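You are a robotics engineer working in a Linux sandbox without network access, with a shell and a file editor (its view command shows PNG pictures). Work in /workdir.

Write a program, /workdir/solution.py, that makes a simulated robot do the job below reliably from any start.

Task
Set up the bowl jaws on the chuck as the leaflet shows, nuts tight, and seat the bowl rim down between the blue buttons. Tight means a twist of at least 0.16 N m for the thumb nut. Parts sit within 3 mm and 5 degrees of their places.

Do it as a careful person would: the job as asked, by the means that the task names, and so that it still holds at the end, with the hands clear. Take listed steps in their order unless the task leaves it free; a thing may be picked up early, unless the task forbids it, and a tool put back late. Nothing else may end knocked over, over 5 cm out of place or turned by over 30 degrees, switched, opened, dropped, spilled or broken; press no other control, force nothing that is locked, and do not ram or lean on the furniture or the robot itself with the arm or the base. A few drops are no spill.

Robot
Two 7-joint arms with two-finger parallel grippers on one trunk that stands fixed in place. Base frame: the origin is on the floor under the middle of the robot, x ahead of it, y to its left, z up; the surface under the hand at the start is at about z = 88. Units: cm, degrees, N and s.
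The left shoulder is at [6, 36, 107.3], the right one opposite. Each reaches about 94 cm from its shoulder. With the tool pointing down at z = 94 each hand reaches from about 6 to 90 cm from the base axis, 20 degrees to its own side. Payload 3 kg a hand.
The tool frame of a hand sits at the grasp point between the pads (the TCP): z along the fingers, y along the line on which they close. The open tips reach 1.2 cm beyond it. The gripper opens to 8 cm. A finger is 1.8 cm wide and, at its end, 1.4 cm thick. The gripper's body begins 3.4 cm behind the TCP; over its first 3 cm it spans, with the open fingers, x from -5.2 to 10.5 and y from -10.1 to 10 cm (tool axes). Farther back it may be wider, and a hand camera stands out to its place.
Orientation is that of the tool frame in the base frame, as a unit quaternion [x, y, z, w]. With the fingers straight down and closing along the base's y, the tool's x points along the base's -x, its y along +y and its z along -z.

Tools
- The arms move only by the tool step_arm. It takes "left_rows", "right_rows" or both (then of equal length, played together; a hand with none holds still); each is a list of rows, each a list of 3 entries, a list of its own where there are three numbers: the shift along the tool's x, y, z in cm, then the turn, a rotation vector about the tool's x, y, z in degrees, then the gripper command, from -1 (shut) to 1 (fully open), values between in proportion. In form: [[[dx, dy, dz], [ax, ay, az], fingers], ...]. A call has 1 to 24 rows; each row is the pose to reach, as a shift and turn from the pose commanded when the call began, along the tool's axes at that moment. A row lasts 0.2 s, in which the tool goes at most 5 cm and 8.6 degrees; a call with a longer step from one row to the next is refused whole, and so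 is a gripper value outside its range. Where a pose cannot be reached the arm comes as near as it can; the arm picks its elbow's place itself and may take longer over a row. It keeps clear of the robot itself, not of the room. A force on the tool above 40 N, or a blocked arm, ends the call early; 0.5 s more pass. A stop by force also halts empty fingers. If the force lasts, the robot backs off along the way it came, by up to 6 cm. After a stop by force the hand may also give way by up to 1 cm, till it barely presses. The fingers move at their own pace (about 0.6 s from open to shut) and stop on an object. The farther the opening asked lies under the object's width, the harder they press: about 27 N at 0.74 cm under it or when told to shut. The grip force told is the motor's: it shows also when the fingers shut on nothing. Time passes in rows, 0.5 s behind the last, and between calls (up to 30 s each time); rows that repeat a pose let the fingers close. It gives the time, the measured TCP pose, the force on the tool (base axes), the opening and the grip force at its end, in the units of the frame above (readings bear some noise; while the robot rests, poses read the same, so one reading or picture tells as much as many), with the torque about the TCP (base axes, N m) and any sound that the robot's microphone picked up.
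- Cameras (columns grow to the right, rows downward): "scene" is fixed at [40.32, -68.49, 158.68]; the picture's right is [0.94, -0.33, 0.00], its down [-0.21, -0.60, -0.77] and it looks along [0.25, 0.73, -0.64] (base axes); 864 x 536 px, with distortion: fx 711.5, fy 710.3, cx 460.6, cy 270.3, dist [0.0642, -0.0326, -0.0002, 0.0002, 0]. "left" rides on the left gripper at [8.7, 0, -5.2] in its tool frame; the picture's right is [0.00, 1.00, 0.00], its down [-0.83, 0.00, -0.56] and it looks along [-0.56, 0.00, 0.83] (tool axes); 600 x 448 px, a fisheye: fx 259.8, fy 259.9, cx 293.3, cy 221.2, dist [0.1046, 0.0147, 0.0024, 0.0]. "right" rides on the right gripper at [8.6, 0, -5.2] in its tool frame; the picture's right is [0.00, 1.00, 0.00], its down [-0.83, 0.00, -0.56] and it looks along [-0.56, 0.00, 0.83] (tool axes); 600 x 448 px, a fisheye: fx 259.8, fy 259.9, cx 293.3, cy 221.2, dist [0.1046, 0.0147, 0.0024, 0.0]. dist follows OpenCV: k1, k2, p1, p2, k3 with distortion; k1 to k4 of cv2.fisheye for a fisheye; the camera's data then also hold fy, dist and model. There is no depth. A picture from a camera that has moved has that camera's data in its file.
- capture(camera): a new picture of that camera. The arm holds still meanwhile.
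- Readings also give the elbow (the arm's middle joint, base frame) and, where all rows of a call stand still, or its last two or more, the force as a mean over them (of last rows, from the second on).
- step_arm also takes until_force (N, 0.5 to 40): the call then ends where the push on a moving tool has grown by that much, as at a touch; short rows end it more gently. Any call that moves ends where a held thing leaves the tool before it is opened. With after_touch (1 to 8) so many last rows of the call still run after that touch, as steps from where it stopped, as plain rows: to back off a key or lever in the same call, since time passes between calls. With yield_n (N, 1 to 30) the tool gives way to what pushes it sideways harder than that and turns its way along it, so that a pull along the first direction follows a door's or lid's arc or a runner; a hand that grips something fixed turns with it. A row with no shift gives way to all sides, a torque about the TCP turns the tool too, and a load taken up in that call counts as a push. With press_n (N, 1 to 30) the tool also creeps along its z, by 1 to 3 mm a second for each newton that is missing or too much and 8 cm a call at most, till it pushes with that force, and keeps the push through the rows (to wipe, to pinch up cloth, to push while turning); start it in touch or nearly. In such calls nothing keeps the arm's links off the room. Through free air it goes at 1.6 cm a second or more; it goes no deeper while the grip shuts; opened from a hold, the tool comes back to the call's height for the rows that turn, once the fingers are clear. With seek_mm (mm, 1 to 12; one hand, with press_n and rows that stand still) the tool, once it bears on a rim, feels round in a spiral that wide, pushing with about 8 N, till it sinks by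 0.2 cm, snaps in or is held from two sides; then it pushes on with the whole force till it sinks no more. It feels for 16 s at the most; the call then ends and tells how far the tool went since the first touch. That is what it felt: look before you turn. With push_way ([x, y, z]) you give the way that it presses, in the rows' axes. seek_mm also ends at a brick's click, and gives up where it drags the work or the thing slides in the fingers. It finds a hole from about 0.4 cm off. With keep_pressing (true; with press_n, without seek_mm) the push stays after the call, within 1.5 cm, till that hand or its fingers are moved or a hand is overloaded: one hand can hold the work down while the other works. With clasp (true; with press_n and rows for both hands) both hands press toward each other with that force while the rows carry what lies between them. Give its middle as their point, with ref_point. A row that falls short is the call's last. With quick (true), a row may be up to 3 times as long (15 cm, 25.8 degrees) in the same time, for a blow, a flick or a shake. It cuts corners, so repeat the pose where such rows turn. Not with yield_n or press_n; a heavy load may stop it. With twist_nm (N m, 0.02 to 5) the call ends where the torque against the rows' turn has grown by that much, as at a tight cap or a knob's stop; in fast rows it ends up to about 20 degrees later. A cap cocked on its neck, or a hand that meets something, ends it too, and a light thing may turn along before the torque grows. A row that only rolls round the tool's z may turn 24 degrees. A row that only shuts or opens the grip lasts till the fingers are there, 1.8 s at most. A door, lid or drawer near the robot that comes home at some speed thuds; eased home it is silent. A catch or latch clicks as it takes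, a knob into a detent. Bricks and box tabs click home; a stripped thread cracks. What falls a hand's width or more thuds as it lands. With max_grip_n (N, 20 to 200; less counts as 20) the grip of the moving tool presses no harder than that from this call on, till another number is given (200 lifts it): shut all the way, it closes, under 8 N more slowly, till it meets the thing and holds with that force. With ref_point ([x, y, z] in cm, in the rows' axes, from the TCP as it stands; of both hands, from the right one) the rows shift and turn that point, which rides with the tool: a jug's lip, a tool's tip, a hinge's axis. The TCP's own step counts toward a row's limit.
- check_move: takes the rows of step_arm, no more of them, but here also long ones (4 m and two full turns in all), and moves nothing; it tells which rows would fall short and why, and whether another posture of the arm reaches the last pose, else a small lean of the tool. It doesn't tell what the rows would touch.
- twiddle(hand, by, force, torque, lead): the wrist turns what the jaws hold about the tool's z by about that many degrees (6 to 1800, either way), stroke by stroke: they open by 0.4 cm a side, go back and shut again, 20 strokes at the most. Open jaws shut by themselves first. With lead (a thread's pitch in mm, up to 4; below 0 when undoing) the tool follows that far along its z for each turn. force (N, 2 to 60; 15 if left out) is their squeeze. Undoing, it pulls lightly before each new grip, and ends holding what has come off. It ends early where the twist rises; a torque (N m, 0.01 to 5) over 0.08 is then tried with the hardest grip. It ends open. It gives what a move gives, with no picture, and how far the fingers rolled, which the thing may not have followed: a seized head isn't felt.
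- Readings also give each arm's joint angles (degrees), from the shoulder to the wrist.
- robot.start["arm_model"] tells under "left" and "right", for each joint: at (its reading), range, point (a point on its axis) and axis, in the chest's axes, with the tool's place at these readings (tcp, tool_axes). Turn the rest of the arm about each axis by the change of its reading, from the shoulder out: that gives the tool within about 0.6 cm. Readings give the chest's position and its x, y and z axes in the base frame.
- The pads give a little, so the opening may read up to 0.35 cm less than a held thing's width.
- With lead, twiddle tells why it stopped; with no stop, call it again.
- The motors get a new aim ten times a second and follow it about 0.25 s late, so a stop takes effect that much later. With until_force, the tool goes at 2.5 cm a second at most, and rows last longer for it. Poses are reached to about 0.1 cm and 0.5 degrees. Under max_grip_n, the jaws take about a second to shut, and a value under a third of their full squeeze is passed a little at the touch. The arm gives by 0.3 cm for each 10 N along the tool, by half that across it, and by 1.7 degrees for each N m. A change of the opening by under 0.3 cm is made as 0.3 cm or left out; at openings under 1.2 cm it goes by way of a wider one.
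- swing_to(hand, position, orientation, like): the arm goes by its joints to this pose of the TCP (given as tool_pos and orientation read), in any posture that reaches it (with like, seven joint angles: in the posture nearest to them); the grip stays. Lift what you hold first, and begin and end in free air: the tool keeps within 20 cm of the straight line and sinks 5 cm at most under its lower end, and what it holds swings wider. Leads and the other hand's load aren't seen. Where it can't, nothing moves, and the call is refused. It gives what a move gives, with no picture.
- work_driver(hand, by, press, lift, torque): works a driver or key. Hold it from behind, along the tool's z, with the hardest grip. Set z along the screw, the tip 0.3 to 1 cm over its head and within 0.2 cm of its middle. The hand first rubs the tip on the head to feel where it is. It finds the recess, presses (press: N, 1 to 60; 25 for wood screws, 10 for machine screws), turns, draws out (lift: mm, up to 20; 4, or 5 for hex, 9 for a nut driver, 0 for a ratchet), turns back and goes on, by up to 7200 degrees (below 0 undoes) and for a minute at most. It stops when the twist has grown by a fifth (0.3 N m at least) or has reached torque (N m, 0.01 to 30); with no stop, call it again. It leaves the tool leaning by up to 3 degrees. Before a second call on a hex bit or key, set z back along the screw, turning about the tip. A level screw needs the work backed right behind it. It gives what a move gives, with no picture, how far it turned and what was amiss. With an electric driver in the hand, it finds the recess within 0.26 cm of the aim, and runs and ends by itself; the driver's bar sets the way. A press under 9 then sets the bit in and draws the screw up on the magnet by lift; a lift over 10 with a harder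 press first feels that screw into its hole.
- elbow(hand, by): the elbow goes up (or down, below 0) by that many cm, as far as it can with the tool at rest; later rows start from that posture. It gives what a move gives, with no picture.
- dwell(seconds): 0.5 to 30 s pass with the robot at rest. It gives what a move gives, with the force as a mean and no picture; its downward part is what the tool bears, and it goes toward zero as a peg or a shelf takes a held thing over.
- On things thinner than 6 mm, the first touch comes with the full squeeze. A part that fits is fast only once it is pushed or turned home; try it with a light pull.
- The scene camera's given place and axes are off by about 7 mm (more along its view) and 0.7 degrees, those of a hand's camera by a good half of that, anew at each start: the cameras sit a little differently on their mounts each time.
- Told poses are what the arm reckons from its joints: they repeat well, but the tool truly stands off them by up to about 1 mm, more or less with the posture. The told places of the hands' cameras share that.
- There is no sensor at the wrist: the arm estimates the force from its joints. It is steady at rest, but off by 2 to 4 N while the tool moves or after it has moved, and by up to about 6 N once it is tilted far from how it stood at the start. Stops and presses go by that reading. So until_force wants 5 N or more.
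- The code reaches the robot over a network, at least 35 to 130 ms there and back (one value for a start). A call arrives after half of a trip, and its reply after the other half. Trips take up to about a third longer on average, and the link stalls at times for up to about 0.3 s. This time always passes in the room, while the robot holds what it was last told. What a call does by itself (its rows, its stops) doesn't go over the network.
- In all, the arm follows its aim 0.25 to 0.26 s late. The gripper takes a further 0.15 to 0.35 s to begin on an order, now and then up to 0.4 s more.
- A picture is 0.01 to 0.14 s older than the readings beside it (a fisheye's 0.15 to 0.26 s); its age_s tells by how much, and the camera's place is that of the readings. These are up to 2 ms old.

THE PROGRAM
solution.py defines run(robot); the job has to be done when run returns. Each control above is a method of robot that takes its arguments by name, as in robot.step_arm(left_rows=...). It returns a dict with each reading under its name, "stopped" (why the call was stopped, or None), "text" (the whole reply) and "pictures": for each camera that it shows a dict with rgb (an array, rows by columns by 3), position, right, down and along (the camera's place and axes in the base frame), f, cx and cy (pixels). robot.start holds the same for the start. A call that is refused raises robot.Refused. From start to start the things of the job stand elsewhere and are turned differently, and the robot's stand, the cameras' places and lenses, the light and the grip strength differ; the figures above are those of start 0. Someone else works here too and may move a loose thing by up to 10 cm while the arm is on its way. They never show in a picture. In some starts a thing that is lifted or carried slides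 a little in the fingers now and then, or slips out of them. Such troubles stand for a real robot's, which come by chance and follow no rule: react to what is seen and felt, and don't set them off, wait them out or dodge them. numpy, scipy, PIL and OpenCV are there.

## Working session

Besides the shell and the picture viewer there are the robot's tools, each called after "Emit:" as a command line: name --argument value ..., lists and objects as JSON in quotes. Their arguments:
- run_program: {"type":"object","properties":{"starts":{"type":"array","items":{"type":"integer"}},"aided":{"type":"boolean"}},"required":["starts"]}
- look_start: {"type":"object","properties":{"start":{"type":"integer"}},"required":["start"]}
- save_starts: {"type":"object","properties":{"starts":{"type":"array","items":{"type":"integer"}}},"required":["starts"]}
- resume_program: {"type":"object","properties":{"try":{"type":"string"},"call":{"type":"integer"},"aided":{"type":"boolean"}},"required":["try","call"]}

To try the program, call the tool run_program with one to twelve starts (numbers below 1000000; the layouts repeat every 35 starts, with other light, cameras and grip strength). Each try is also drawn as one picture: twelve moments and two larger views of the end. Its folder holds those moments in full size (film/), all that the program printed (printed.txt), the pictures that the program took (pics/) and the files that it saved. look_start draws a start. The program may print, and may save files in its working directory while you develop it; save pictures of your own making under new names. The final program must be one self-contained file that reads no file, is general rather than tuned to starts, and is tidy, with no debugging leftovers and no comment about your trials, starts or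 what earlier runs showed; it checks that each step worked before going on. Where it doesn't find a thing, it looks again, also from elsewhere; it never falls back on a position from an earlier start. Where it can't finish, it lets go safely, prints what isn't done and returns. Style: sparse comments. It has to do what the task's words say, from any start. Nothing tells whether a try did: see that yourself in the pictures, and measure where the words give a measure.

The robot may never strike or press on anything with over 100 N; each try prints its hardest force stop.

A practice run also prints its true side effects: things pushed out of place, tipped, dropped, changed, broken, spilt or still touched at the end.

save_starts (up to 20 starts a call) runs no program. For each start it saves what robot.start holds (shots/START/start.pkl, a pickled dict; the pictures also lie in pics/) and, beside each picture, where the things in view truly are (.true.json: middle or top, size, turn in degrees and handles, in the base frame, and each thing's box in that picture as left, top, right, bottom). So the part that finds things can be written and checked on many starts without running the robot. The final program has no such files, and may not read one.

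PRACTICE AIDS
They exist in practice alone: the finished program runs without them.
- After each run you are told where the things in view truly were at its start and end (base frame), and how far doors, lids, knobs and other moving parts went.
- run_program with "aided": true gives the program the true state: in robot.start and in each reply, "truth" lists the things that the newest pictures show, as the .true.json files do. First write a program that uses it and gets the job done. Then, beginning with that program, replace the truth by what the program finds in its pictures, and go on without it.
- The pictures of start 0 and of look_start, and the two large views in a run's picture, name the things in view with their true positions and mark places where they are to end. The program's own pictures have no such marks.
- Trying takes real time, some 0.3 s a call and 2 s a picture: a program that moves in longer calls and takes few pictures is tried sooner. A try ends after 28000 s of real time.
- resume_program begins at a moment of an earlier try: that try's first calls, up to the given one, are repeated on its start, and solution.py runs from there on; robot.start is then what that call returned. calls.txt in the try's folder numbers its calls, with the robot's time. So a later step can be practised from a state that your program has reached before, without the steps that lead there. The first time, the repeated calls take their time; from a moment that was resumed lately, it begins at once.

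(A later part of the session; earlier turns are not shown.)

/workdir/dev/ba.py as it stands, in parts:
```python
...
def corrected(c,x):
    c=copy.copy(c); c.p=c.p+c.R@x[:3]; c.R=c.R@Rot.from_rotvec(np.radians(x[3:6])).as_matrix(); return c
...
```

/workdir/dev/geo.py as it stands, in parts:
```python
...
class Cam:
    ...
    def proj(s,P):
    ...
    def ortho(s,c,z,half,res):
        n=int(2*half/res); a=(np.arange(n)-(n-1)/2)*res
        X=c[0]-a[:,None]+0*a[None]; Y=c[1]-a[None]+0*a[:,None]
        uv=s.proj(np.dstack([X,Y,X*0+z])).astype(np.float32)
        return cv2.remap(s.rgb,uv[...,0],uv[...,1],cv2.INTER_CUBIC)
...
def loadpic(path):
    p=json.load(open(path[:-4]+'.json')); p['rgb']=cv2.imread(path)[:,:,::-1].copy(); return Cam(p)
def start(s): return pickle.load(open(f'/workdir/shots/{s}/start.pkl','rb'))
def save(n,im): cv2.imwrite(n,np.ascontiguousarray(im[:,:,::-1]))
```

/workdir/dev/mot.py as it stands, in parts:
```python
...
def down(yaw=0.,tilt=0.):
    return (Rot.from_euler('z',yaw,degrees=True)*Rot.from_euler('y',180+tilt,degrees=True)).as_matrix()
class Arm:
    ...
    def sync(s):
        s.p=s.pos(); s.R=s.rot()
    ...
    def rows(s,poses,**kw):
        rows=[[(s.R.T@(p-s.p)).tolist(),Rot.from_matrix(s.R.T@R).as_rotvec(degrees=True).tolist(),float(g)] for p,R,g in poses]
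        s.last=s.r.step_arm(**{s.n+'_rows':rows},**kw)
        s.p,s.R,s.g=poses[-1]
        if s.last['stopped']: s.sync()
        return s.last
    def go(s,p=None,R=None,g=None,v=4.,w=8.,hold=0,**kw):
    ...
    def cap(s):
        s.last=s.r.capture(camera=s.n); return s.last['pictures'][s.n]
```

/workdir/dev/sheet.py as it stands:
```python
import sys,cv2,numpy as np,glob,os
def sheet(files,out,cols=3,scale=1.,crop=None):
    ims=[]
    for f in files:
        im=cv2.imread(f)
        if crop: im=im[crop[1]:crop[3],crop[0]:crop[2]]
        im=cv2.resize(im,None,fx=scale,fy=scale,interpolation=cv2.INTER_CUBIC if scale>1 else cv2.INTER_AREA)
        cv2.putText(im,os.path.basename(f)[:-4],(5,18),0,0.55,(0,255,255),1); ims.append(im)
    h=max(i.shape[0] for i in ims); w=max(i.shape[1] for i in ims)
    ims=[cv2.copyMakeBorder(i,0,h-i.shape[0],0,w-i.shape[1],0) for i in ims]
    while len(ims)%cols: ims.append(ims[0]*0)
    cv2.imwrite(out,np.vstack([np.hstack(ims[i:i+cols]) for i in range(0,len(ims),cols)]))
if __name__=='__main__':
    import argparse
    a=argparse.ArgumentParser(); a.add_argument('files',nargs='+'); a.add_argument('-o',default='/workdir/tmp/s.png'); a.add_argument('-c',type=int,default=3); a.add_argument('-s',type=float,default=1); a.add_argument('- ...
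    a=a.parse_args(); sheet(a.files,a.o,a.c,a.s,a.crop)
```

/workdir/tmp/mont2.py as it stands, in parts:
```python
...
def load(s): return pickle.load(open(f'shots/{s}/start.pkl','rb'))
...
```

View /workdir/tmp/s.png

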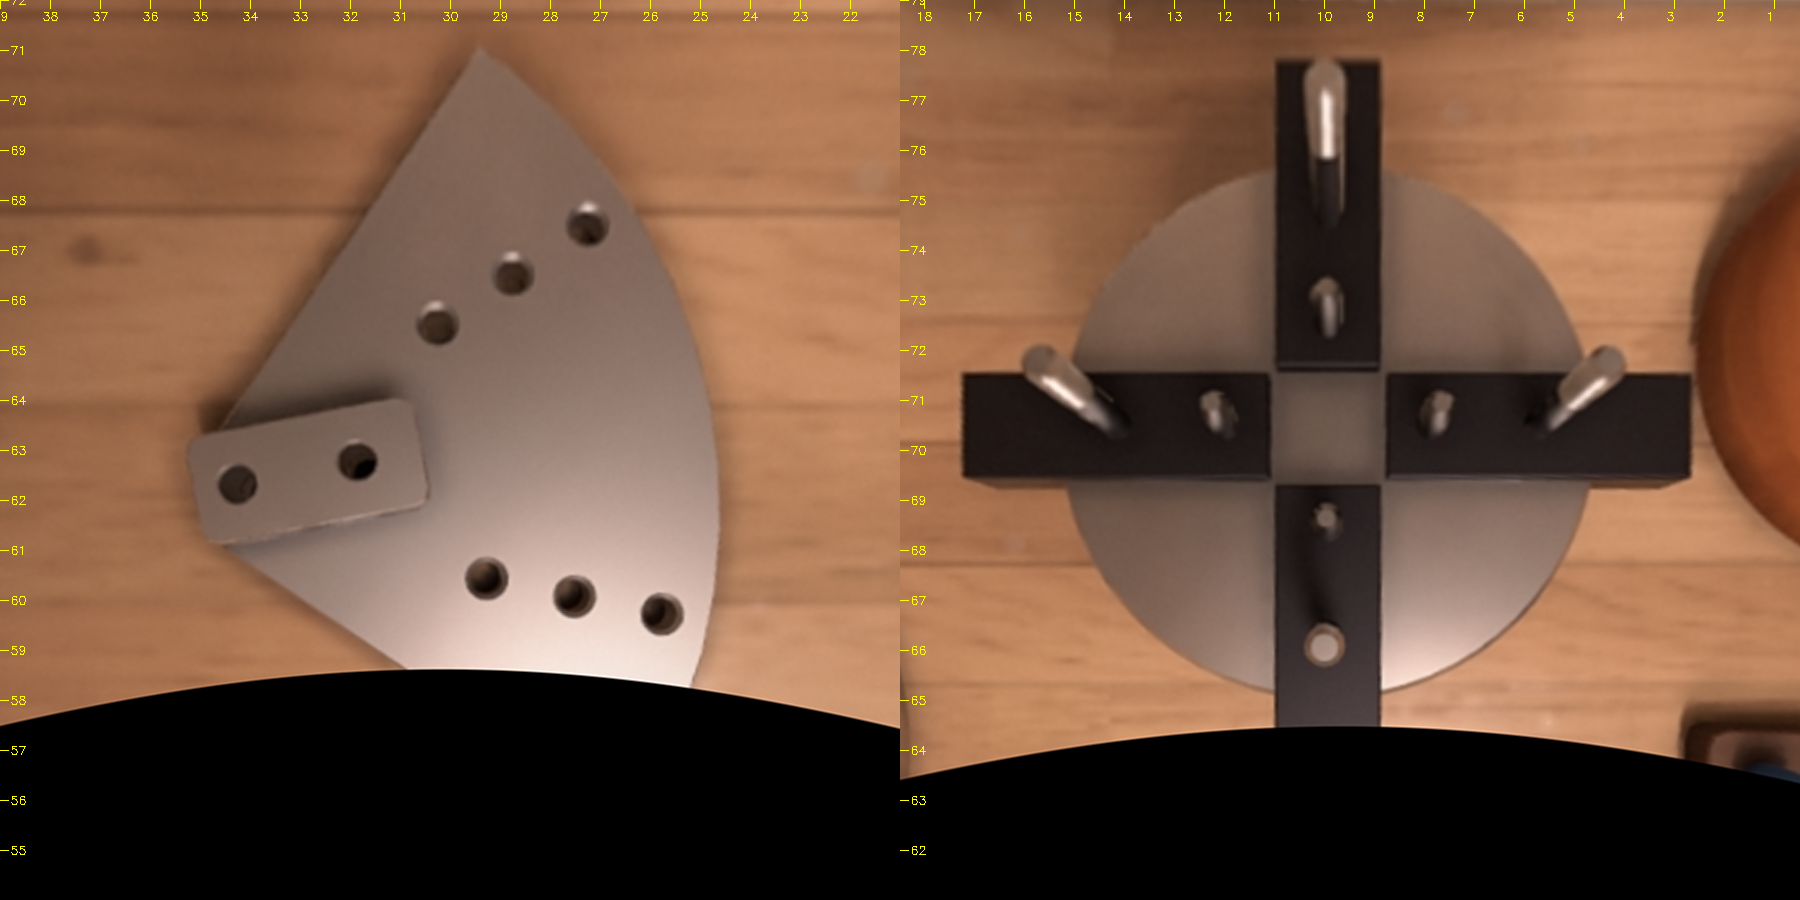

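```bash
cd /workdir; cat > dev/edge.py <<'E'
from ba import *
def seg(a,b,step=.3,trim=.15):
    a=np.array(a,float); b=np.array(b,float); return a,b
def line(a,b,n):
    a=np.array(a,float); b=np.array(b,float); t=((np.arange(n)+.5)/n)[:,None]
    return np.c_[a+(b-a)*t,np.tile((b-a)/np.linalg.norm(b-a),(n,1))]
def arc(c,r,n,a0=0,a1=360):
    t=np.radians(a0+(a1-a0)*(np.arange(n)+.5)/n); z=0*t
    return np.c_[c[0]+r*np.cos(t),c[1]+r*np.sin(t),c[2]+z,-np.sin(t),np.cos(t),z]
def place(E,x,y,z,yaw):
    R=Rot.from_euler('z',yaw,degrees=True).as_matrix(); return np.c_[E[:,:3]@R.T+[x,y,z],E[:,3:]@R.T]
def search(c,E,rad,thr=4):
    if not hasattr(c,'f32'): c.f32=cv2.GaussianBlur(c.rgb.astype(np.float32),(0,0),.6)
    uv=c.proj(E[:,:3]); t=c.proj(E[:,:3]+.01*E[:,3:])-uv; t/=np.linalg.norm(t,axis=1)[:,None]+1e-12; n=np.c_[t[:,1],-t[:,0]]
    s=np.arange(-rad-1,rad+1.01,.25); pr=0
    for k in (-1,0,1):
        q=(uv[:,None]+k*t[:,None]+s[None,:,None]*n[:,None]).astype(np.float32)
        pr=pr+cv2.remap(c.f32,q[...,0],q[...,1],cv2.INTER_CUBIC)/3
    g=np.linalg.norm(pr[:,4:]-pr[:,:-4],axis=2); s=s[2:-2]
    w=g*np.exp(-.5*(s/(rad*1.0))**2); pk=(g[:,1:-1]>=g[:,:-2])&(g[:,1:-1]>=g[:,2:])
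    i=np.argmax(w[:,1:-1]*pk,1)+1; a=np.arange(len(E)); g0,g1,g2=g[a,i-1],g[a,i],g[a,i+1]
    d=s[i]+.25*np.clip(.5*(g0-g2)/(g0-2*g1+g2-1e-9),-1,1)
    ok=pk[a,i-1]&(g1>thr)&(uv[:,1]>4)&(uv[:,1]<c.rgb.shape[0]-4)&(uv[:,0]>4)&(uv[:,0]<c.rgb.shape[1]-4)
    if c.fish: ok&=(np.hypot(uv[:,0]-293,uv[:,1]-221)<300)&(uv[:,1]<370)&~((uv[:,1]>288)&((abs(uv[:,0]-140)<65)|(abs(uv[:,0]-450)<75)))
    return uv+d[:,None]*n,n,ok
def fit(model,x0,cams,rads=(6,4,3,2,2),prior=None,camf=None):
    x=np.array(x0,float); camf=camf or (lambda c,x,i:c)
    for rad in rads:
        for c in cams: c.f32=cv2.GaussianBlur(c.rgb.astype(np.float32),(0,0),.6)
        S=[search(camf(c,x,i),model(x,camf(c,x,i)),rad) for i,c in enumerate(cams)]
        def f(x):
            out=[]
            for i,(c,(q,n,ok)) in enumerate(zip(cams,S)):
                c=camf(c,x,i); out.append(((c.proj(model(x,c)[ok,:3])-q[ok])*n[ok]).sum(1))
            return np.concatenate(out+([prior(x)] if prior else []))
        r=least_squares(f,x,loss='cauchy',f_scale=rad/5,max_nfev=12); x=r.x
    return x,r.fun
def draw(c,E,scale=4,pad=15):
    uv=c.proj(E[:,:3]); lo=np.maximum(uv.min(0)-pad,0).astype(int); hi=np.minimum(uv.max(0)+pad,c.rgb.shape[1::-1]).astype(int)
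    if scale>20: scale=scale/max(hi-lo)
    im=cv2.resize(c.rgb[lo[1]:hi[1],lo[0]:hi[0]],None,fx=scale,fy=scale,interpolation=cv2.INTER_CUBIC)
    for p in (uv-lo+.5)*scale-.5: cv2.circle(im,tuple(np.round(p).astype(int).tolist()),1,(0,255,0),-1)
    return im
def tile(ims,cols):
    h=max(i.shape[0] for i in ims); w=max(i.shape[1] for i in ims)
    ims=[cv2.copyMakeBorder(i,0,h-i.shape[0],0,w-i.shape[1],0) for i in ims]
    while len(ims)%cols: ims.append(ims[0]*0)
    return np.vstack([np.hstack(ims[i:i+cols]) for i in range(0,len(ims),cols)])
E
cat > tmp/a.py <<'E'
import sys; sys.path.insert(0,'dev')
from edge import *
np.set_printoptions(suppress=True,linewidth=150)
x=np.load('tmp/xl0.npy')
L=lambda n: corrected(loadpic(f'runs/004_start0/pics/{n:03d}_left.png'),x)
def jaw(s):
    R,g,t,b0,b1,w,h,xa,xb,rb,r1,r2,r3,rh,ang=s
    E=[arc((0,0,t),R,30,-43,43)]
    for sg in (1,-1):
        d=np.array([1,sg,0])/2**.5; n=np.array([1,-sg,0])/2**.5
        E.append(line(d*3+n*g+[0,0,t],d*10.8+n*g+[0,0,t],16))
        E.append(line([b0+.4,sg*w,h],[b1-.4,sg*w,h],10))
        for r in (r1,r2,r3): E.append(arc((r*np.cos(np.radians(ang)),sg*r*np.sin(np.radians(ang)),t),rh,12))
    E+=[line([b,-.6,h],[b,.6,h],6) for b in (b0,b1)]+[arc((a,0,h),rb,14) for a in (xa,xb)]
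    return np.vstack(E)
s0=[11.3,.1,.8,1.1,5.2,1,2,2,4.2,.35,6.8,8.6,10.4,.42,22.5]
cams=[L(3),L(5),L(8),L(17)]
m=lambda x,c: place(jaw(x[4:]),*x[:4])
x1,r=fit(lambda x,c:m(np.r_[x,s0],c),[61.9,35.9,87.9,-79],cams[:3],(8,6,4))
x1,r=fit(m,np.r_[x1,s0],cams,(5,4,3,2,2),prior=lambda x:np.array([(x[10]-2)*100]))
print(x1.round(3),np.median(abs(r)))
def chuck(s):
    r0,r1,w,Rb,zb,xa,za,ra,xb,zs,rs=s; E=[]
    for k in range(4):
        e=[line([r0+.1,w,0],[r1-.1,w,0],14),line([r0+.1,-w,0],[r1-.1,-w,0],14),line([r0,-w,0],[r0,w,0],6),line([r1,-w,0],[r1,w,0],6),arc((0,0,zb),Rb,12,18,72),arc((xa,0,za),ra,8),arc((xb,0,zs),rs,10)]
        E.append(place(np.vstack(e),0,0,0,90*k))
    return np.vstack(E)
s0=[1.15,7.2,1.03,5.5,-.8,2,1.,.2,4.2,3.2,.22]
cc=[L(n) for n in (10,12,14,17,19,24)]
m2=lambda x,c: place(chuck(x[4:]),*x[:4])
x2,r=fit(lambda x,c:m2(np.r_[x,s0],c),[70.45,9.95,97,0],cc,(6,4))
x2,r=fit(m2,np.r_[x2,s0],cc,(5,4,3,2,2))
print(x2.round(3),np.median(abs(r)))
save('tmp/s.png',tile([draw(c,m(x1,c),600) for c in cams[:2]]+[draw(c,m2(x2,c),600) for c in (cc[1],cc[2],cc[3],cc[4])],3))
E
python3 tmp/a.py
```

```text
[ 61.8    35.931  87.812 -79.111  11.341   0.205   0.881   1.328   5.46    1.016   2.      2.1     4.303   0.337   6.805   8.598  10.394   0.416
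  22.46 ] 0.3008327916021637
[70.569  9.954 96.689 -0.014  1.193  7.527  1.097  5.582 -0.248  2.091  1.513  0.168  4.292  3.501  0.211] 0.45178601251523504
```

View /workdir/tmp/s.png

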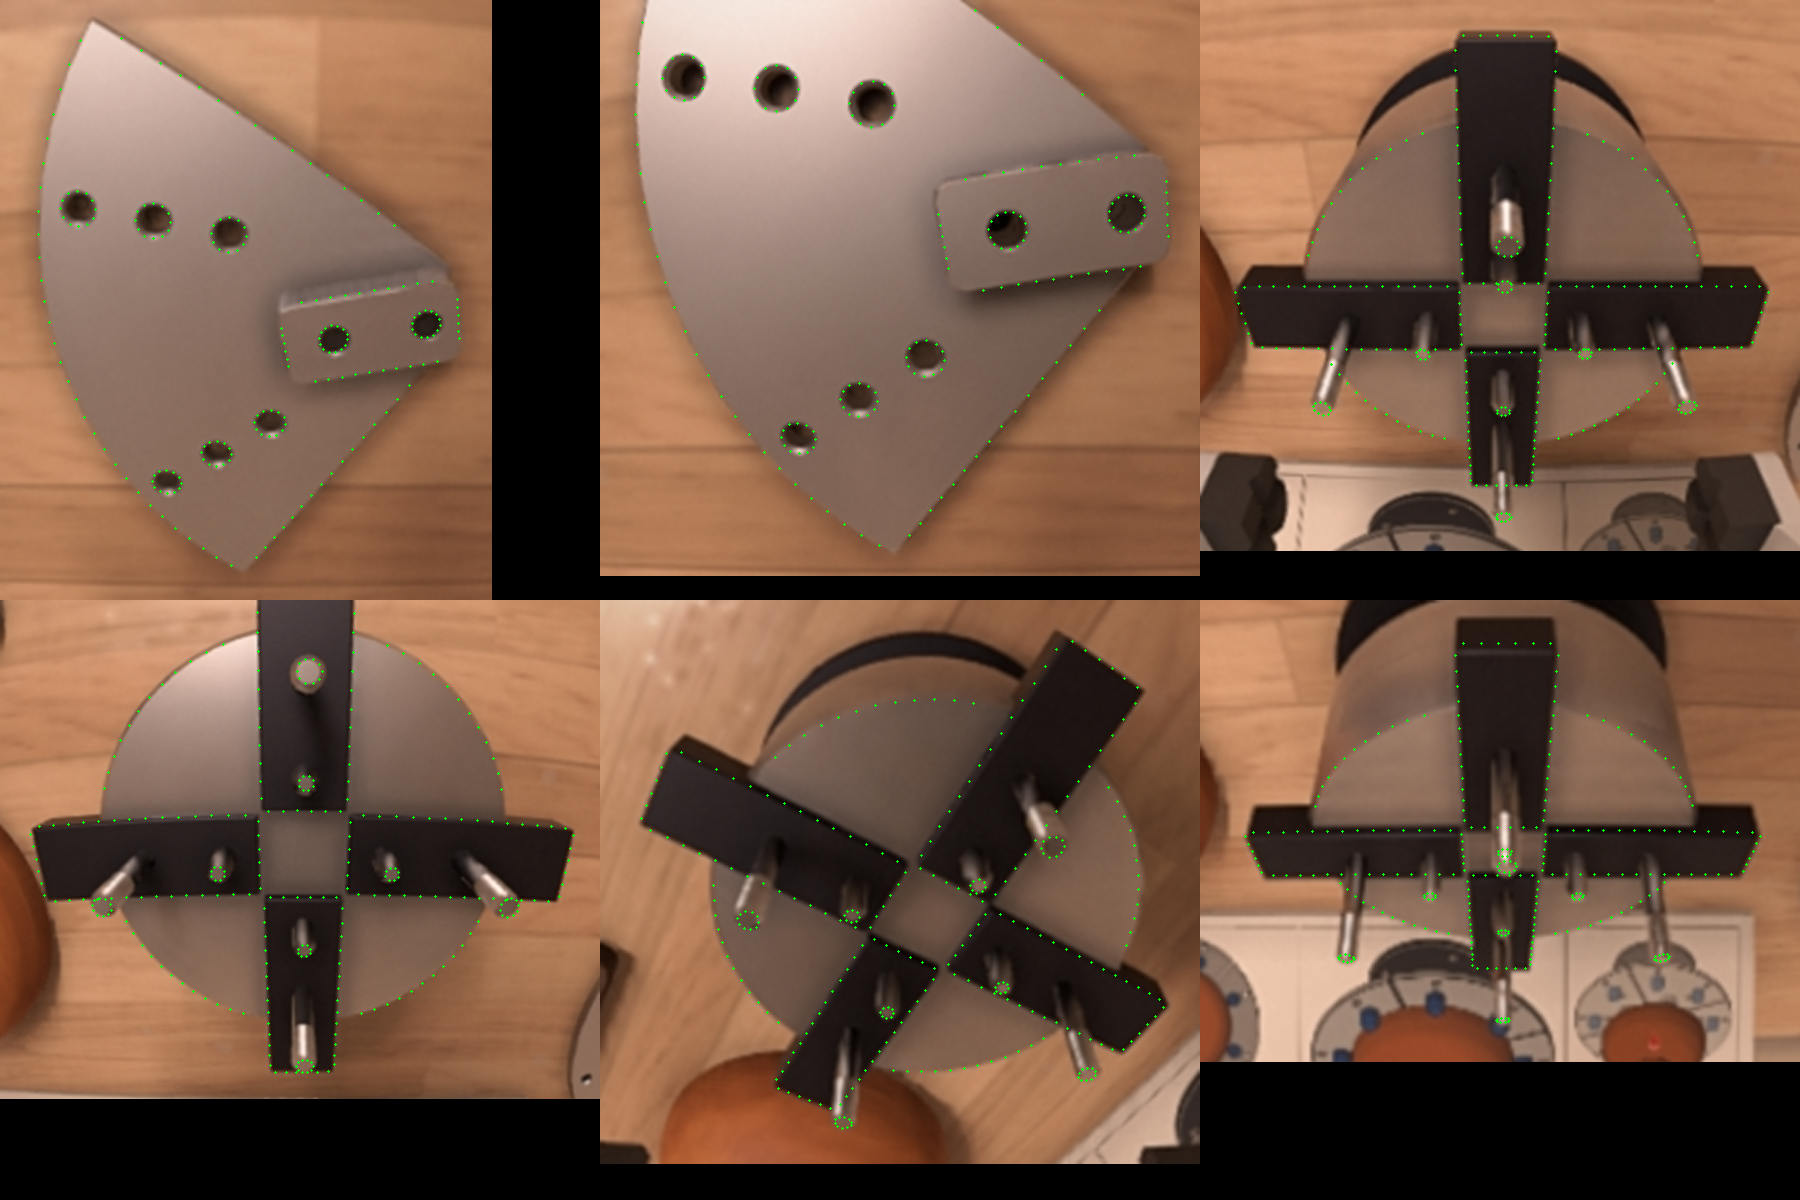

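```bash
cd /workdir; cat > tmp/a.py <<'E'
import sys; sys.path.insert(0,'dev')
from edge import *
np.set_printoptions(suppress=True,linewidth=150)
res=.2
def tmpl(yaw):
    a=np.arange(-45,46)*res; X,Y=np.meshgrid(-a,-a,indexing='ij'); c,s=np.cos(np.radians(yaw)),np.sin(np.radians(yaw))
    u=abs(c*X+s*Y); v=abs(-s*X+c*Y); hi=np.maximum(u,v); lo=np.minimum(u,v)
    dark=(lo<1.0)&(hi>1.2)&(hi<7.3); lit=((lo>1.4)&(np.hypot(u,v)<5.2))|(hi<.9)
    return (lit/lit.sum()-dark/dark.sum()).astype(np.float32)
out={};ims=[]
for s in range(35):
    d=start(s); best=[]
    for h in ('left','right'):
        c=Cam(d['pictures'][h]); im=c.ortho((72,3),97,30,res); g=np.log(im.max(2).astype(np.float32)+25)
        b=(-1,)
        for yaw in range(-45,45,3):
            m=cv2.filter2D(g,-1,tmpl(yaw)); m[:80]=0;m[-80:]=0; i=np.unravel_index(m.argmax(),m.shape)
            if m[i]>b[0]: b=(m[i],72-(i[0]-149.5)*res,3-(i[1]-149.5)*res,yaw)
        best.append(b)
    best=np.array(best); b=best[best[:,0].argmax()]; out[s]=b[1:]
    studs=b[1:3]+4.3*np.array([[np.cos(t),np.sin(t)] for t in np.radians(b[3]+np.arange(4)*90)])
    holes=b[1:3]+8.6*np.array([[np.cos(t),np.sin(t)] for t in np.radians(b[3]+22.5+np.arange(8)*45)])
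    D=lambda P,y:np.linalg.norm(P-[6,y],axis=-1)
    print(s,best.round(1).ravel(),'studs L',D(studs,36).max().round(1),'R',D(studs,-36).max().round(1),'best',np.minimum(D(studs,36),D(studs,-36)).max().round(1),'holes',np.minimum(D(holes,36),D(holes,-36)).max().round(1))
pickle.dump(out,open('tmp/chucks.pkl','wb'))
E
python3 tmp/a.py
```

```text
0 [ 0.9 70.7 10.1  0.   0.9 70.1  9.7  0. ] studs L 73.7 R 83.0 best 73.7 holes 78.3
1 [ 0.9 70.9 -4.9  0.   0.9 70.5 -4.9  0. ] studs L 80.0 R 75.5 best 75.5 holes 80.2
2 [ 0.9 70.3 10.5  0.   0.9 70.1  8.7  0. ] studs L 73.2 R 82.9 best 73.2 holes 77.8
3 [ 0.9 70.3 10.3  0.   0.9 70.9  9.5  0. ] studs L 74.1 R 82.8 best 74.1 holes 78.7
4 [ 0.9 70.7  5.1  0.   0.9 70.9  4.3  0. ] studs L 76.1 R 80.1 best 76.1 holes 80.8
5 [ 0.9 70.3  4.9  0.   0.8 70.3  4.1  0. ] studs L 75.3 R 79.9 best 75.3 holes 80.0
6 [ 0.9 74.9  5.7  0.   0.9 74.7  4.3  0. ] studs L 79.6 R 83.4 best 79.6 holes 84.3
7 [ 0.9 70.1  4.5  0.   0.8 69.9  4.9  0. ] studs L 75.3 R 79.5 best 75.3 holes 80.0
8 [ 0.9 70.5  9.7  0.   0.8 71.1 10.3  0. ] studs L 73.7 R 82.6 best 73.7 holes 78.3
9 [ 0.9 70.1  4.3  0.   0.9 69.7  2.9  0. ] studs L 75.4 R 79.4 best 75.4 holes 80.1
10 [ 0.9 70.3 10.5  0.   0.9 70.1 10.1  0. ] studs L 73.1 R 82.5 best 73.1 holes 77.7
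11 [ 0.8 74.3 -4.9  0.   0.8 75.9 -4.9  0. ] studs L 83.3 R 79.0 best 79.0 holes 83.6
12 [ 0.9 70.3  5.1  0.   0.9 70.5  4.5  0. ] studs L 75.2 R 80.0 best 75.2 holes 79.9
13 [ 0.9 70.1  5.7  0.   0.9 70.7  3.7  0. ] studs L 76.2 R 79.6 best 76.2 holes 80.9
14 [ 0.9 69.9  5.5  0.   0.8 70.1  3.3  0. ] studs L 74.7 R 79.8 best 74.7 holes 79.4
15 [ 0.9 75.9 14.7  0.   0.8 76.1 15.5  0. ] studs L 77.2 R 89.9 best 77.2 holes 81.6
16 [ 0.9 70.1  0.3  0.   0.9 69.9 -0.3  0. ] studs L 77.2 R 77.4 best 77.2 holes 79.2
17 [ 0.8 70.3  5.1  0.   0.8 70.1  4.3  0. ] studs L 75.4 R 79.4 best 75.4 holes 80.1
18 [ 0.8 68.9 15.3  0.   0.9 70.7 14.7  0. ] studs L 72.2 R 85.6 best 72.2 holes 76.7
19 [ 0.9 69.7  5.3  0.   0.8 70.3  4.7  0. ] studs L 74.6 R 79.6 best 74.6 holes 79.3
20 [ 0.9 70.3  4.9  0.   0.8 70.5  4.3  0. ] studs L 75.3 R 79.9 best 75.3 holes 80.0
21 [ 0.9 70.5 -4.9  0.   0.9 69.7 -5.9  0. ] studs L 80.0 R 75.5 best 75.5 holes 80.2
22 [ 0.9 69.7 -0.1  0.   0.8 70.3 -1.3  0. ] studs L 77.0 R 76.9 best 76.9 holes 78.8
23 [ 0.8 69.5 -4.9  0.   0.9 70.3 -5.9  0. ] studs L 80.4 R 74.9 best 74.9 holes 79.6
24 [ 0.8 70.3 -0.5  0.   0.9 70.1 -1.3  0. ] studs L 77.9 R 76.7 best 76.7 holes 79.7
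25 [ 1.  69.7  5.5  0.   0.7 70.1  5.1  0. ] studs L 74.5 R 79.7 best 74.5 holes 79.2
26 [ 0.9 69.7  5.1  0.   0.9 70.1  3.5  0. ] studs L 75.7 R 79.0 best 75.7 holes 80.4
27 [ 0.9 70.1 14.9  0.   0.9 70.1 14.3  0. ] studs L 71.8 R 84.9 best 71.8 holes 76.3
28 [ 0.9 70.1  0.1  0.   0.9 69.9 -0.5  0. ] studs L 77.4 R 76.9 best 76.9 holes 79.1
29 [ 0.9 70.3  5.3 -3.   0.9 69.9  4.7  0. ] studs L 75.2 R 80.0 best 75.2 holes 79.9
30 [ 0.9 70.1 15.5  0.   0.8 70.3 13.7  0. ] studs L 71.4 R 85.6 best 71.4 holes 75.9
31 [ 0.9 70.5  4.1  0.   0.9 70.3  4.3  0. ] studs L 75.6 R 79.6 best 75.6 holes 80.3
32 [ 0.9 70.3 10.1  0.   0.8 69.5  8.3  0. ] studs L 73.3 R 82.7 best 73.3 holes 77.9
33 [ 0.9 70.1  4.5  0.   0.9 70.1  4.9  0. ] studs L 75.3 R 79.5 best 75.3 holes 80.0
34 [ 0.9 70.3 10.3  0.   0.9 71.1 10.7  0. ] studs L 73.3 R 82.8 best 73.3 holes 77.8
```

```bash
cd /workdir; cat >> dev/mot.py <<'E'
def rep(A,tag=''):
    r=A.last; n=A.n
    print(tag,'t',r['time'],'p',r[n+'_tool_pos'],'F',r[n+'_wrist_force'],'M',r[n+'_moment'],'w',r[n+'_width'],'g',r[n+'_grip_force'],'j7',r[n+'_joint angles'][6],'stop:',r['stopped'])
    ex=[l for l in r['text'].split('\n') if not l.startswith(('time','left','right','chest','pictures'))]
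    if ex: print('   ',ex)
def truth(r,name):
    t=r.get('truth'); t=t['things'] if isinstance(t,dict) else t
    print([(a['centre'],a['yaw'],a['tilt']) for a in t if name in a['name']])
def W(w): return w/4-1
E
cat > solution.py <<'E'
import sys; sys.path.insert(0,'/workdir/dev')
from mot import *
def run(robot):
    L=Arm(robot,'left'); R=Arm(robot,'right')
    R.go([55,-35,120])
    C=np.array([70.569,9.954])
    def u(a): return np.array([np.cos(np.radians(a)),np.sin(np.radians(a))])
    P=np.array([61.8,35.93])+4.3*u(-79.1)
    L.go([*P,98],down(-79.1),g=W(4)); L.cap()
    L.go([*P,90.25],v=2,hold=1); rep(L,'down'); L.cap()
    L.go(g=-1); rep(L,'shut'); L.cap()
    L.go([*P,94],v=1.5,hold=1); rep(L,'up'); L.cap(); truth(L.last,'jaw')
    L.go([*P,106],v=3)
    Q=C+4.3*u(0)
    L.go([*Q,106],down(0),hold=1); rep(L,'over'); L.cap(); truth(L.last,'flat')
    L.go([*Q,103.3],hold=1); rep(L,'over'); L.cap()
    L.go([*Q,98.8],v=.4,until_force=8); rep(L,'insert'); L.cap(); truth(L.last,'flat')
    L.go(g=W(3.2)); rep(L,'open')
    L.go([*Q,106],v=2); L.cap(); truth(L.last,'flat')
E
```

```text
(no output)
```

Emit:
run_program --starts '[0]' --aided true

```text
start 0: the program ran to its end; ended at 20 s after 19 calls; force stops 0; side effects: none; picture: runs/005_start0/film.png
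truly, at the start (base frame, cm): flat jaw middle [63.1, 45.2, 89.0], turned -90.0 degrees; flat jaw middle [63.0, 29.7, 89.0], turned -79.0 degrees; flat jaw middle [81.3, 43.7, 89.0], turned 93.0 degrees; flat jaw middle [82.1, 31.4, 89.0], turned -90.0 degrees; jaw button middle [56.0, -3.9, 90.0], turned 178.0 degrees; jaw button middle [55.9, -8.7, 90.0], turned 178.0 degrees; jaw button middle [55.7, -13.5, 90.0], turned 178.0 degrees; jaw button middle [55.6, -18.3, 90.0], turned 178.0 degrees; jaw button middle [60.8, -4.1, 90.0], turned 178.0 degrees; jaw button middle [60.7, -8.9, 90.0], turned 178.0 degrees; jaw button middle [60.5, -13.7, 90.0], turned 178.0 degrees; jaw button middle [60.4, -18.5, 90.0], turned 178.0 degrees; upturned cherry bowl middle [75.4, -10.3, 91.6], turned -176.0 degrees; thumb nut middle [62.1, -25.6, 88.6], turned -104.0 degrees; thumb nut middle [73.3, -30.3, 88.6], turned 177.0 degrees; thumb nut middle [78.6, -25.6, 88.6], turned 158.0 degrees
truly, at the end (base frame, cm): flat jaw middle [63.1, 45.2, 89.0], turned -90.0 degrees; flat jaw middle [76.9, 10.0, 97.9], turned 0.0 degrees; flat jaw middle [81.3, 43.7, 89.0], turned 93.0 degrees; flat jaw middle [82.1, 31.4, 89.0], turned -90.0 degrees; jaw button middle [56.0, -3.9, 90.0], turned 178.0 degrees; jaw button middle [55.9, -8.7, 90.0], turned 178.0 degrees; jaw button middle [55.7, -13.5, 90.0], turned 178.0 degrees; jaw button middle [55.6, -18.3, 90.0], turned 178.0 degrees; jaw button middle [60.8, -4.1, 90.0], turned 178.0 degrees; jaw button middle [60.7, -8.9, 90.0], turned 178.0 degrees; jaw button middle [60.5, -13.7, 90.0], turned 178.0 degrees; jaw button middle [60.4, -18.5, 90.0], turned 178.0 degrees; upturned cherry bowl middle [75.4, -10.3, 91.6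], turned -176.0 degrees; thumb nut middle [62.1, -25.6, 88.6], turned -104.0 degrees; thumb nut middle [73.3, -30.3, 88.6], turned 177.0 degrees; thumb nut middle [78.6, -25.6, 88.6], turned 158.0 degrees
down t 5.7 p [62.59, 31.74, 90.27] F [-0.1, -0.5, 1.4] M [0.17, -0.02, 0.02] w 4.0 g 0.1 j7 -74.2 stop: None
shut t 7.1 p [62.58, 31.74, 90.28] F [-0.6, -0.3, 2.0] M [0.01, 0.02, -0.06] w 2.0 g 27.1 j7 -74.1 stop: None
up t 8.5 p [62.57, 31.75, 93.97] F [-0.4, -0.2, -1.8] M [0.02, -0.05, -0.08] w 2.0 g 27.0 j7 -74.2 stop: None
[([63.1, 45.2, 89.0], -90.0, 0), ([62.9, 29.8, 92.7], -79.0, 0), ([81.3, 43.7, 89.0], 93.0, 0), ([82.1, 31.4, 89.0], -90.0, 0), ([56.0, -3.9, 90.0], 178.0, 0), ([55.9, -8.7, 90.0], 178.0, 0), ([55.7, -13.5, 90.0], 178.0, 0), ([55.6, -18.3, 90.0], 178.0, 0), ([60.8, -4.1, 90.0], 178.0, 0), ([60.7, -8.9, 90.0], 178.0, 0), ([60.5, -13.7, 90.0], 178.0, 0), ([60.4, -18.5, 90.0], 178.0, 0)]
over t 12.8 p [74.87, 9.94, 105.92] F [-0.3, -0.6, -1.7] M [-0.08, -0.01, 0.14] w 2.0 g 26.7 j7 20.7 stop: None
[([63.1, 45.2, 89.0], -90.0, 0), ([76.8, 9.9, 104.6], 0.0, 0), ([81.3, 43.7, 89.0], 93.0, 0), ([82.1, 31.4, 89.0], -90.0, 0)]
over t 13.8 p [74.87, 10.04, 103.25] F [0.0, 1.5, -2.8] M [-0.19, 0.06, 0.01] w 2.0 g 26.9 j7 20.6 stop: None
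insert t 16.8 p [74.91, 10.0, 99.55] F [0.4, -0.6, -1.9] M [0.23, -0.07, 0.07] w 2.0 g 27.3 j7 20.6 stop: stopped in row 12 (left hand): the force on the tool changed by as much as was asked; the commanded pose now lies on the row's line, as far along as the tool got
    ["stopped in row 12 (left hand): the force on the tool changed by as much as was asked; the commanded pose now lies on the row's line, as far along as the tool got"]
[([63.1, 45.2, 89.0], -90.0, 0), ([76.9, 10.0, 98.3], 0.0, 0), ([81.3, 43.7, 89.0], 93.0, 0), ([82.1, 31.4, 89.0], -90.0, 0)]
open t 18.2 p [74.86, 10.02, 99.68] F [-0.1, 0.1, 1.2] M [0.02, -0.07, 0.02] w 3.2 g 0.2 j7 20.6 stop: None
[([63.1, 45.2, 89.0], -90.0, 0), ([76.9, 10.0, 97.9], 0.0, 0), ([81.3, 43.7, 89.0], 93.0, 0), ([82.1, 31.4, 89.0], -90.0, 0)]
```

```bash
cd /workdir; python3 dev/sheet.py $(ls runs/005_start0/pics/*left.png | tail -n +2) -c 3
```

```text
(no output)
```

View /workdir/tmp/s.png

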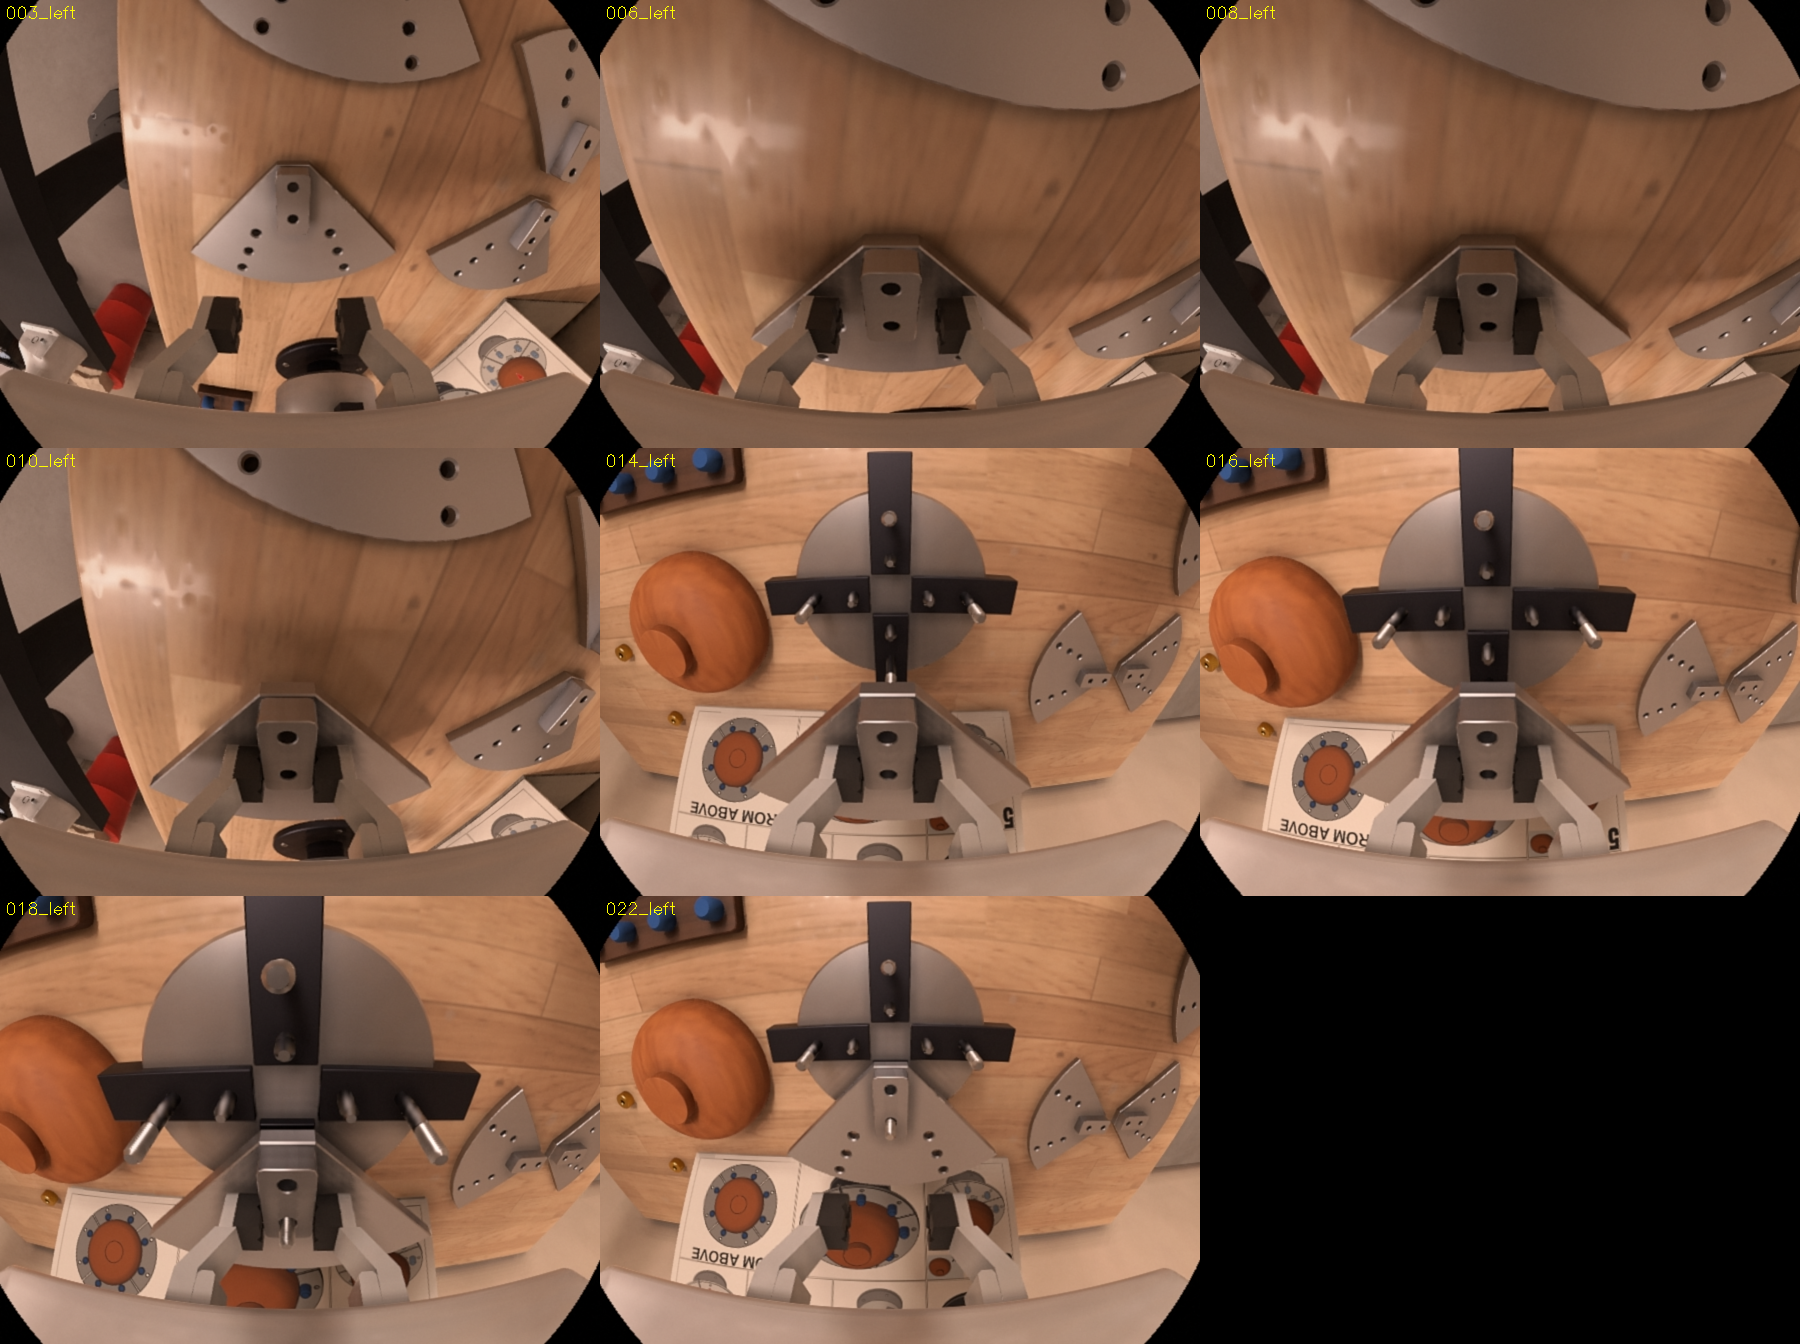

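```bash
cd /workdir; cat > solution.py <<'E'
import sys; sys.path.insert(0,'/workdir/dev')
from mot import *
def run(robot):
    L=Arm(robot,'left'); R=Arm(robot,'right')
    L.R=down(0); R.R=down(0)
    C=np.array([70.569,9.954])
    def u(a): return np.array([np.cos(np.radians(a)),np.sin(np.radians(a))])
    L.go([62,35,110])
    P=[62.1,-25.6]
    R.go([*P,96],g=W(4)); R.go([*P,89.45],v=2,hold=1); R.cap(); R.go(g=-1); rep(R,'nut'); R.go([*P,100]); R.cap()
    P=[58,8]
    R.go([*P,100]); R.go([*P,89.5],v=2,hold=1); R.go(g=W(3.5)); R.go([*P,100]); R.cap(); truth(R.last,'nut'); R.go([55,-30,110])
    L.go([58,30,104]); L.go([*P,100],g=W(4)); L.go([*P,89.45],v=2,hold=1); L.cap(); L.go(g=-1); rep(L,'nut'); L.go([*P,106]); L.cap();truth(L.last,'nut')
    Q=C+4.3*u(0)
    L.go([*Q,106],hold=1); L.cap(); L.go([*Q,102.6],hold=1); L.cap(); truth(L.last,'nut')
    L.rows([(L.p,L.R,-1)]*6,press_n=4); rep(L,'press'); L.sync(); L.cap(); truth(L.last,'nut')
    for i in range(3):
        L.last=robot.twiddle(hand='left',by=720,force=15,torque=0.2,lead=1.0); rep(L,'tw'); L.cap(); truth(L.last,'nut')
E
```

```text
(no output)
```

Emit:
resume_program --try "runs/005_start0" --call 19 --aided true

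```text
start 0: the program ran to its end; ended at 56 s after 32 calls; force stops 2, the hardest at 47 N; side effects: none; picture: runs/006_start0/film.png
truly, at the start (base frame, cm): flat jaw middle [63.1, 45.2, 89.0], turned -90.0 degrees; flat jaw middle [63.0, 29.7, 89.0], turned -79.0 degrees; flat jaw middle [81.3, 43.7, 89.0], turned 93.0 degrees; flat jaw middle [82.1, 31.4, 89.0], turned -90.0 degrees; jaw button middle [56.0, -3.9, 90.0], turned 178.0 degrees; jaw button middle [55.9, -8.7, 90.0], turned 178.0 degrees; jaw button middle [55.7, -13.5, 90.0], turned 178.0 degrees; jaw button middle [55.6, -18.3, 90.0], turned 178.0 degrees; jaw button middle [60.8, -4.1, 90.0], turned 178.0 degrees; jaw button middle [60.7, -8.9, 90.0], turned 178.0 degrees; jaw button middle [60.5, -13.7, 90.0], turned 178.0 degrees; jaw button middle [60.4, -18.5, 90.0], turned 178.0 degrees; upturned cherry bowl middle [75.4, -10.3, 91.6], turned -176.0 degrees; thumb nut middle [62.1, -25.6, 88.6], turned -104.0 degrees; thumb nut middle [73.3, -30.3, 88.6], turned 177.0 degrees; thumb nut middle [78.6, -25.6, 88.6], turned 158.0 degrees
truly, at the end (base frame, cm): flat jaw middle [63.1, 45.2, 89.0], turned -90.0 degrees; flat jaw middle [76.9, 10.0, 97.9], turned 0.0 degrees; flat jaw middle [81.3, 43.7, 89.0], turned 93.0 degrees; flat jaw middle [82.1, 31.4, 89.0], turned -90.0 degrees; jaw button middle [56.0, -3.9, 90.0], turned 178.0 degrees; jaw button middle [55.9, -8.7, 90.0], turned 178.0 degrees; jaw button middle [55.7, -13.5, 90.0], turned 178.0 degrees; jaw button middle [55.6, -18.3, 90.0], turned 178.0 degrees; jaw button middle [60.8, -4.1, 90.0], turned 178.0 degrees; jaw button middle [60.7, -8.9, 90.0], turned 178.0 degrees; jaw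 button middle [60.5, -13.7, 90.0], turned 178.0 degrees; jaw button middle [60.4, -18.5, 90.0], turned 178.0 degrees; upturned cherry bowl middle [75.4, -10.3, 91.6], turned -176.0 degrees; thumb nut middle [56.1, -33.1, 88.6], turned -92.0 degrees; thumb nut middle [73.3, -30.3, 88.6], turned 177.0 degrees; thumb nut middle [78.6, -25.6, 88.6], turned 158.0 degrees
nut t 26.5 p [62.14, -25.57, 89.45] F [0.8, 1.4, -0.9] M [-0.12, 0.11, -0.1] w 0.0 g 20.9 j7 11.1 stop: None
[([56.1, -33.1, 88.6], -92.0, 0), ([73.3, -30.3, 88.6], 177.0, 0), ([78.6, -25.6, 88.6], 158.0, 0)]
nut t 43.4 p [58.45, 7.75, 92.14] F [-0.9, 0.4, 2.4] M [-0.08, -0.2, -0.06] w 0.0 g 21.1 j7 32.5 stop: None
    ['stops so far: 2, the hardest at 47 N']
[([56.1, -33.1, 88.6], -92.0, 0), ([73.3, -30.3, 88.6], 177.0, 0), ([78.6, -25.6, 88.6], 158.0, 0)]
[([56.1, -33.1, 88.6], -92.0, 0), ([73.3, -30.3, 88.6], 177.0, 0), ([78.6, -25.6, 88.6], 158.0, 0)]
press t 49.5 p [75.1, 9.98, 101.62] F [0.2, 1.8, 0.9] M [-0.16, -0.04, 0.1] w 0.0 g 21.3 j7 22.9 stop: None
    ['stops so far: 2, the hardest at 47 N']
[([56.1, -33.1, 88.6], -92.0, 0), ([73.3, -30.3, 88.6], 177.0, 0), ([78.6, -25.6, 88.6], 158.0, 0)]
tw t 51.6 p [75.1, 9.98, 101.63] F [0.3, 1.9, 1.0] M [-0.17, -0.04, 0.09] w 0.0 g 21.7 j7 22.9 stop: the jaws are shut, and hold nothing
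    ['stops so far: 2, the hardest at 47 N', 'fingers rolled: 0.0', 'strokes: 0', 'stopped: the jaws are shut, and hold nothing']
[([56.1, -33.1, 88.6], -92.0, 0), ([73.3, -30.3, 88.6], 177.0, 0), ([78.6, -25.6, 88.6], 158.0, 0)]
tw t 53.7 p [75.1, 9.98, 101.64] F [0.2, 1.8, 0.9] M [-0.16, -0.05, 0.09] w 0.0 g 21.1 j7 22.9 stop: the jaws are shut, and hold nothing
    ['stops so far: 2, the hardest at 47 N', 'fingers rolled: 0.0', 'strokes: 0', 'stopped: the jaws are shut, and hold nothing']
[([56.1, -33.1, 88.6], -92.0, 0), ([73.3, -30.3, 88.6], 177.0, 0), ([78.6, -25.6, 88.6], 158.0, 0)]
tw t 55.8 p [75.1, 9.98, 101.64] F [0.2, 1.9, 1.0] M [-0.16, -0.05, 0.09] w 0.0 g 21.3 j7 22.9 stop: the jaws are shut, and hold nothing
    ['stops so far: 2, the hardest at 47 N', 'fingers rolled: 0.0', 'strokes: 0', 'stopped: the jaws are shut, and hold nothing']
[([56.1, -33.1, 88.6], -92.0, 0), ([73.3, -30.3, 88.6], 177.0, 0), ([78.6, -25.6, 88.6], 158.0, 0)]
```

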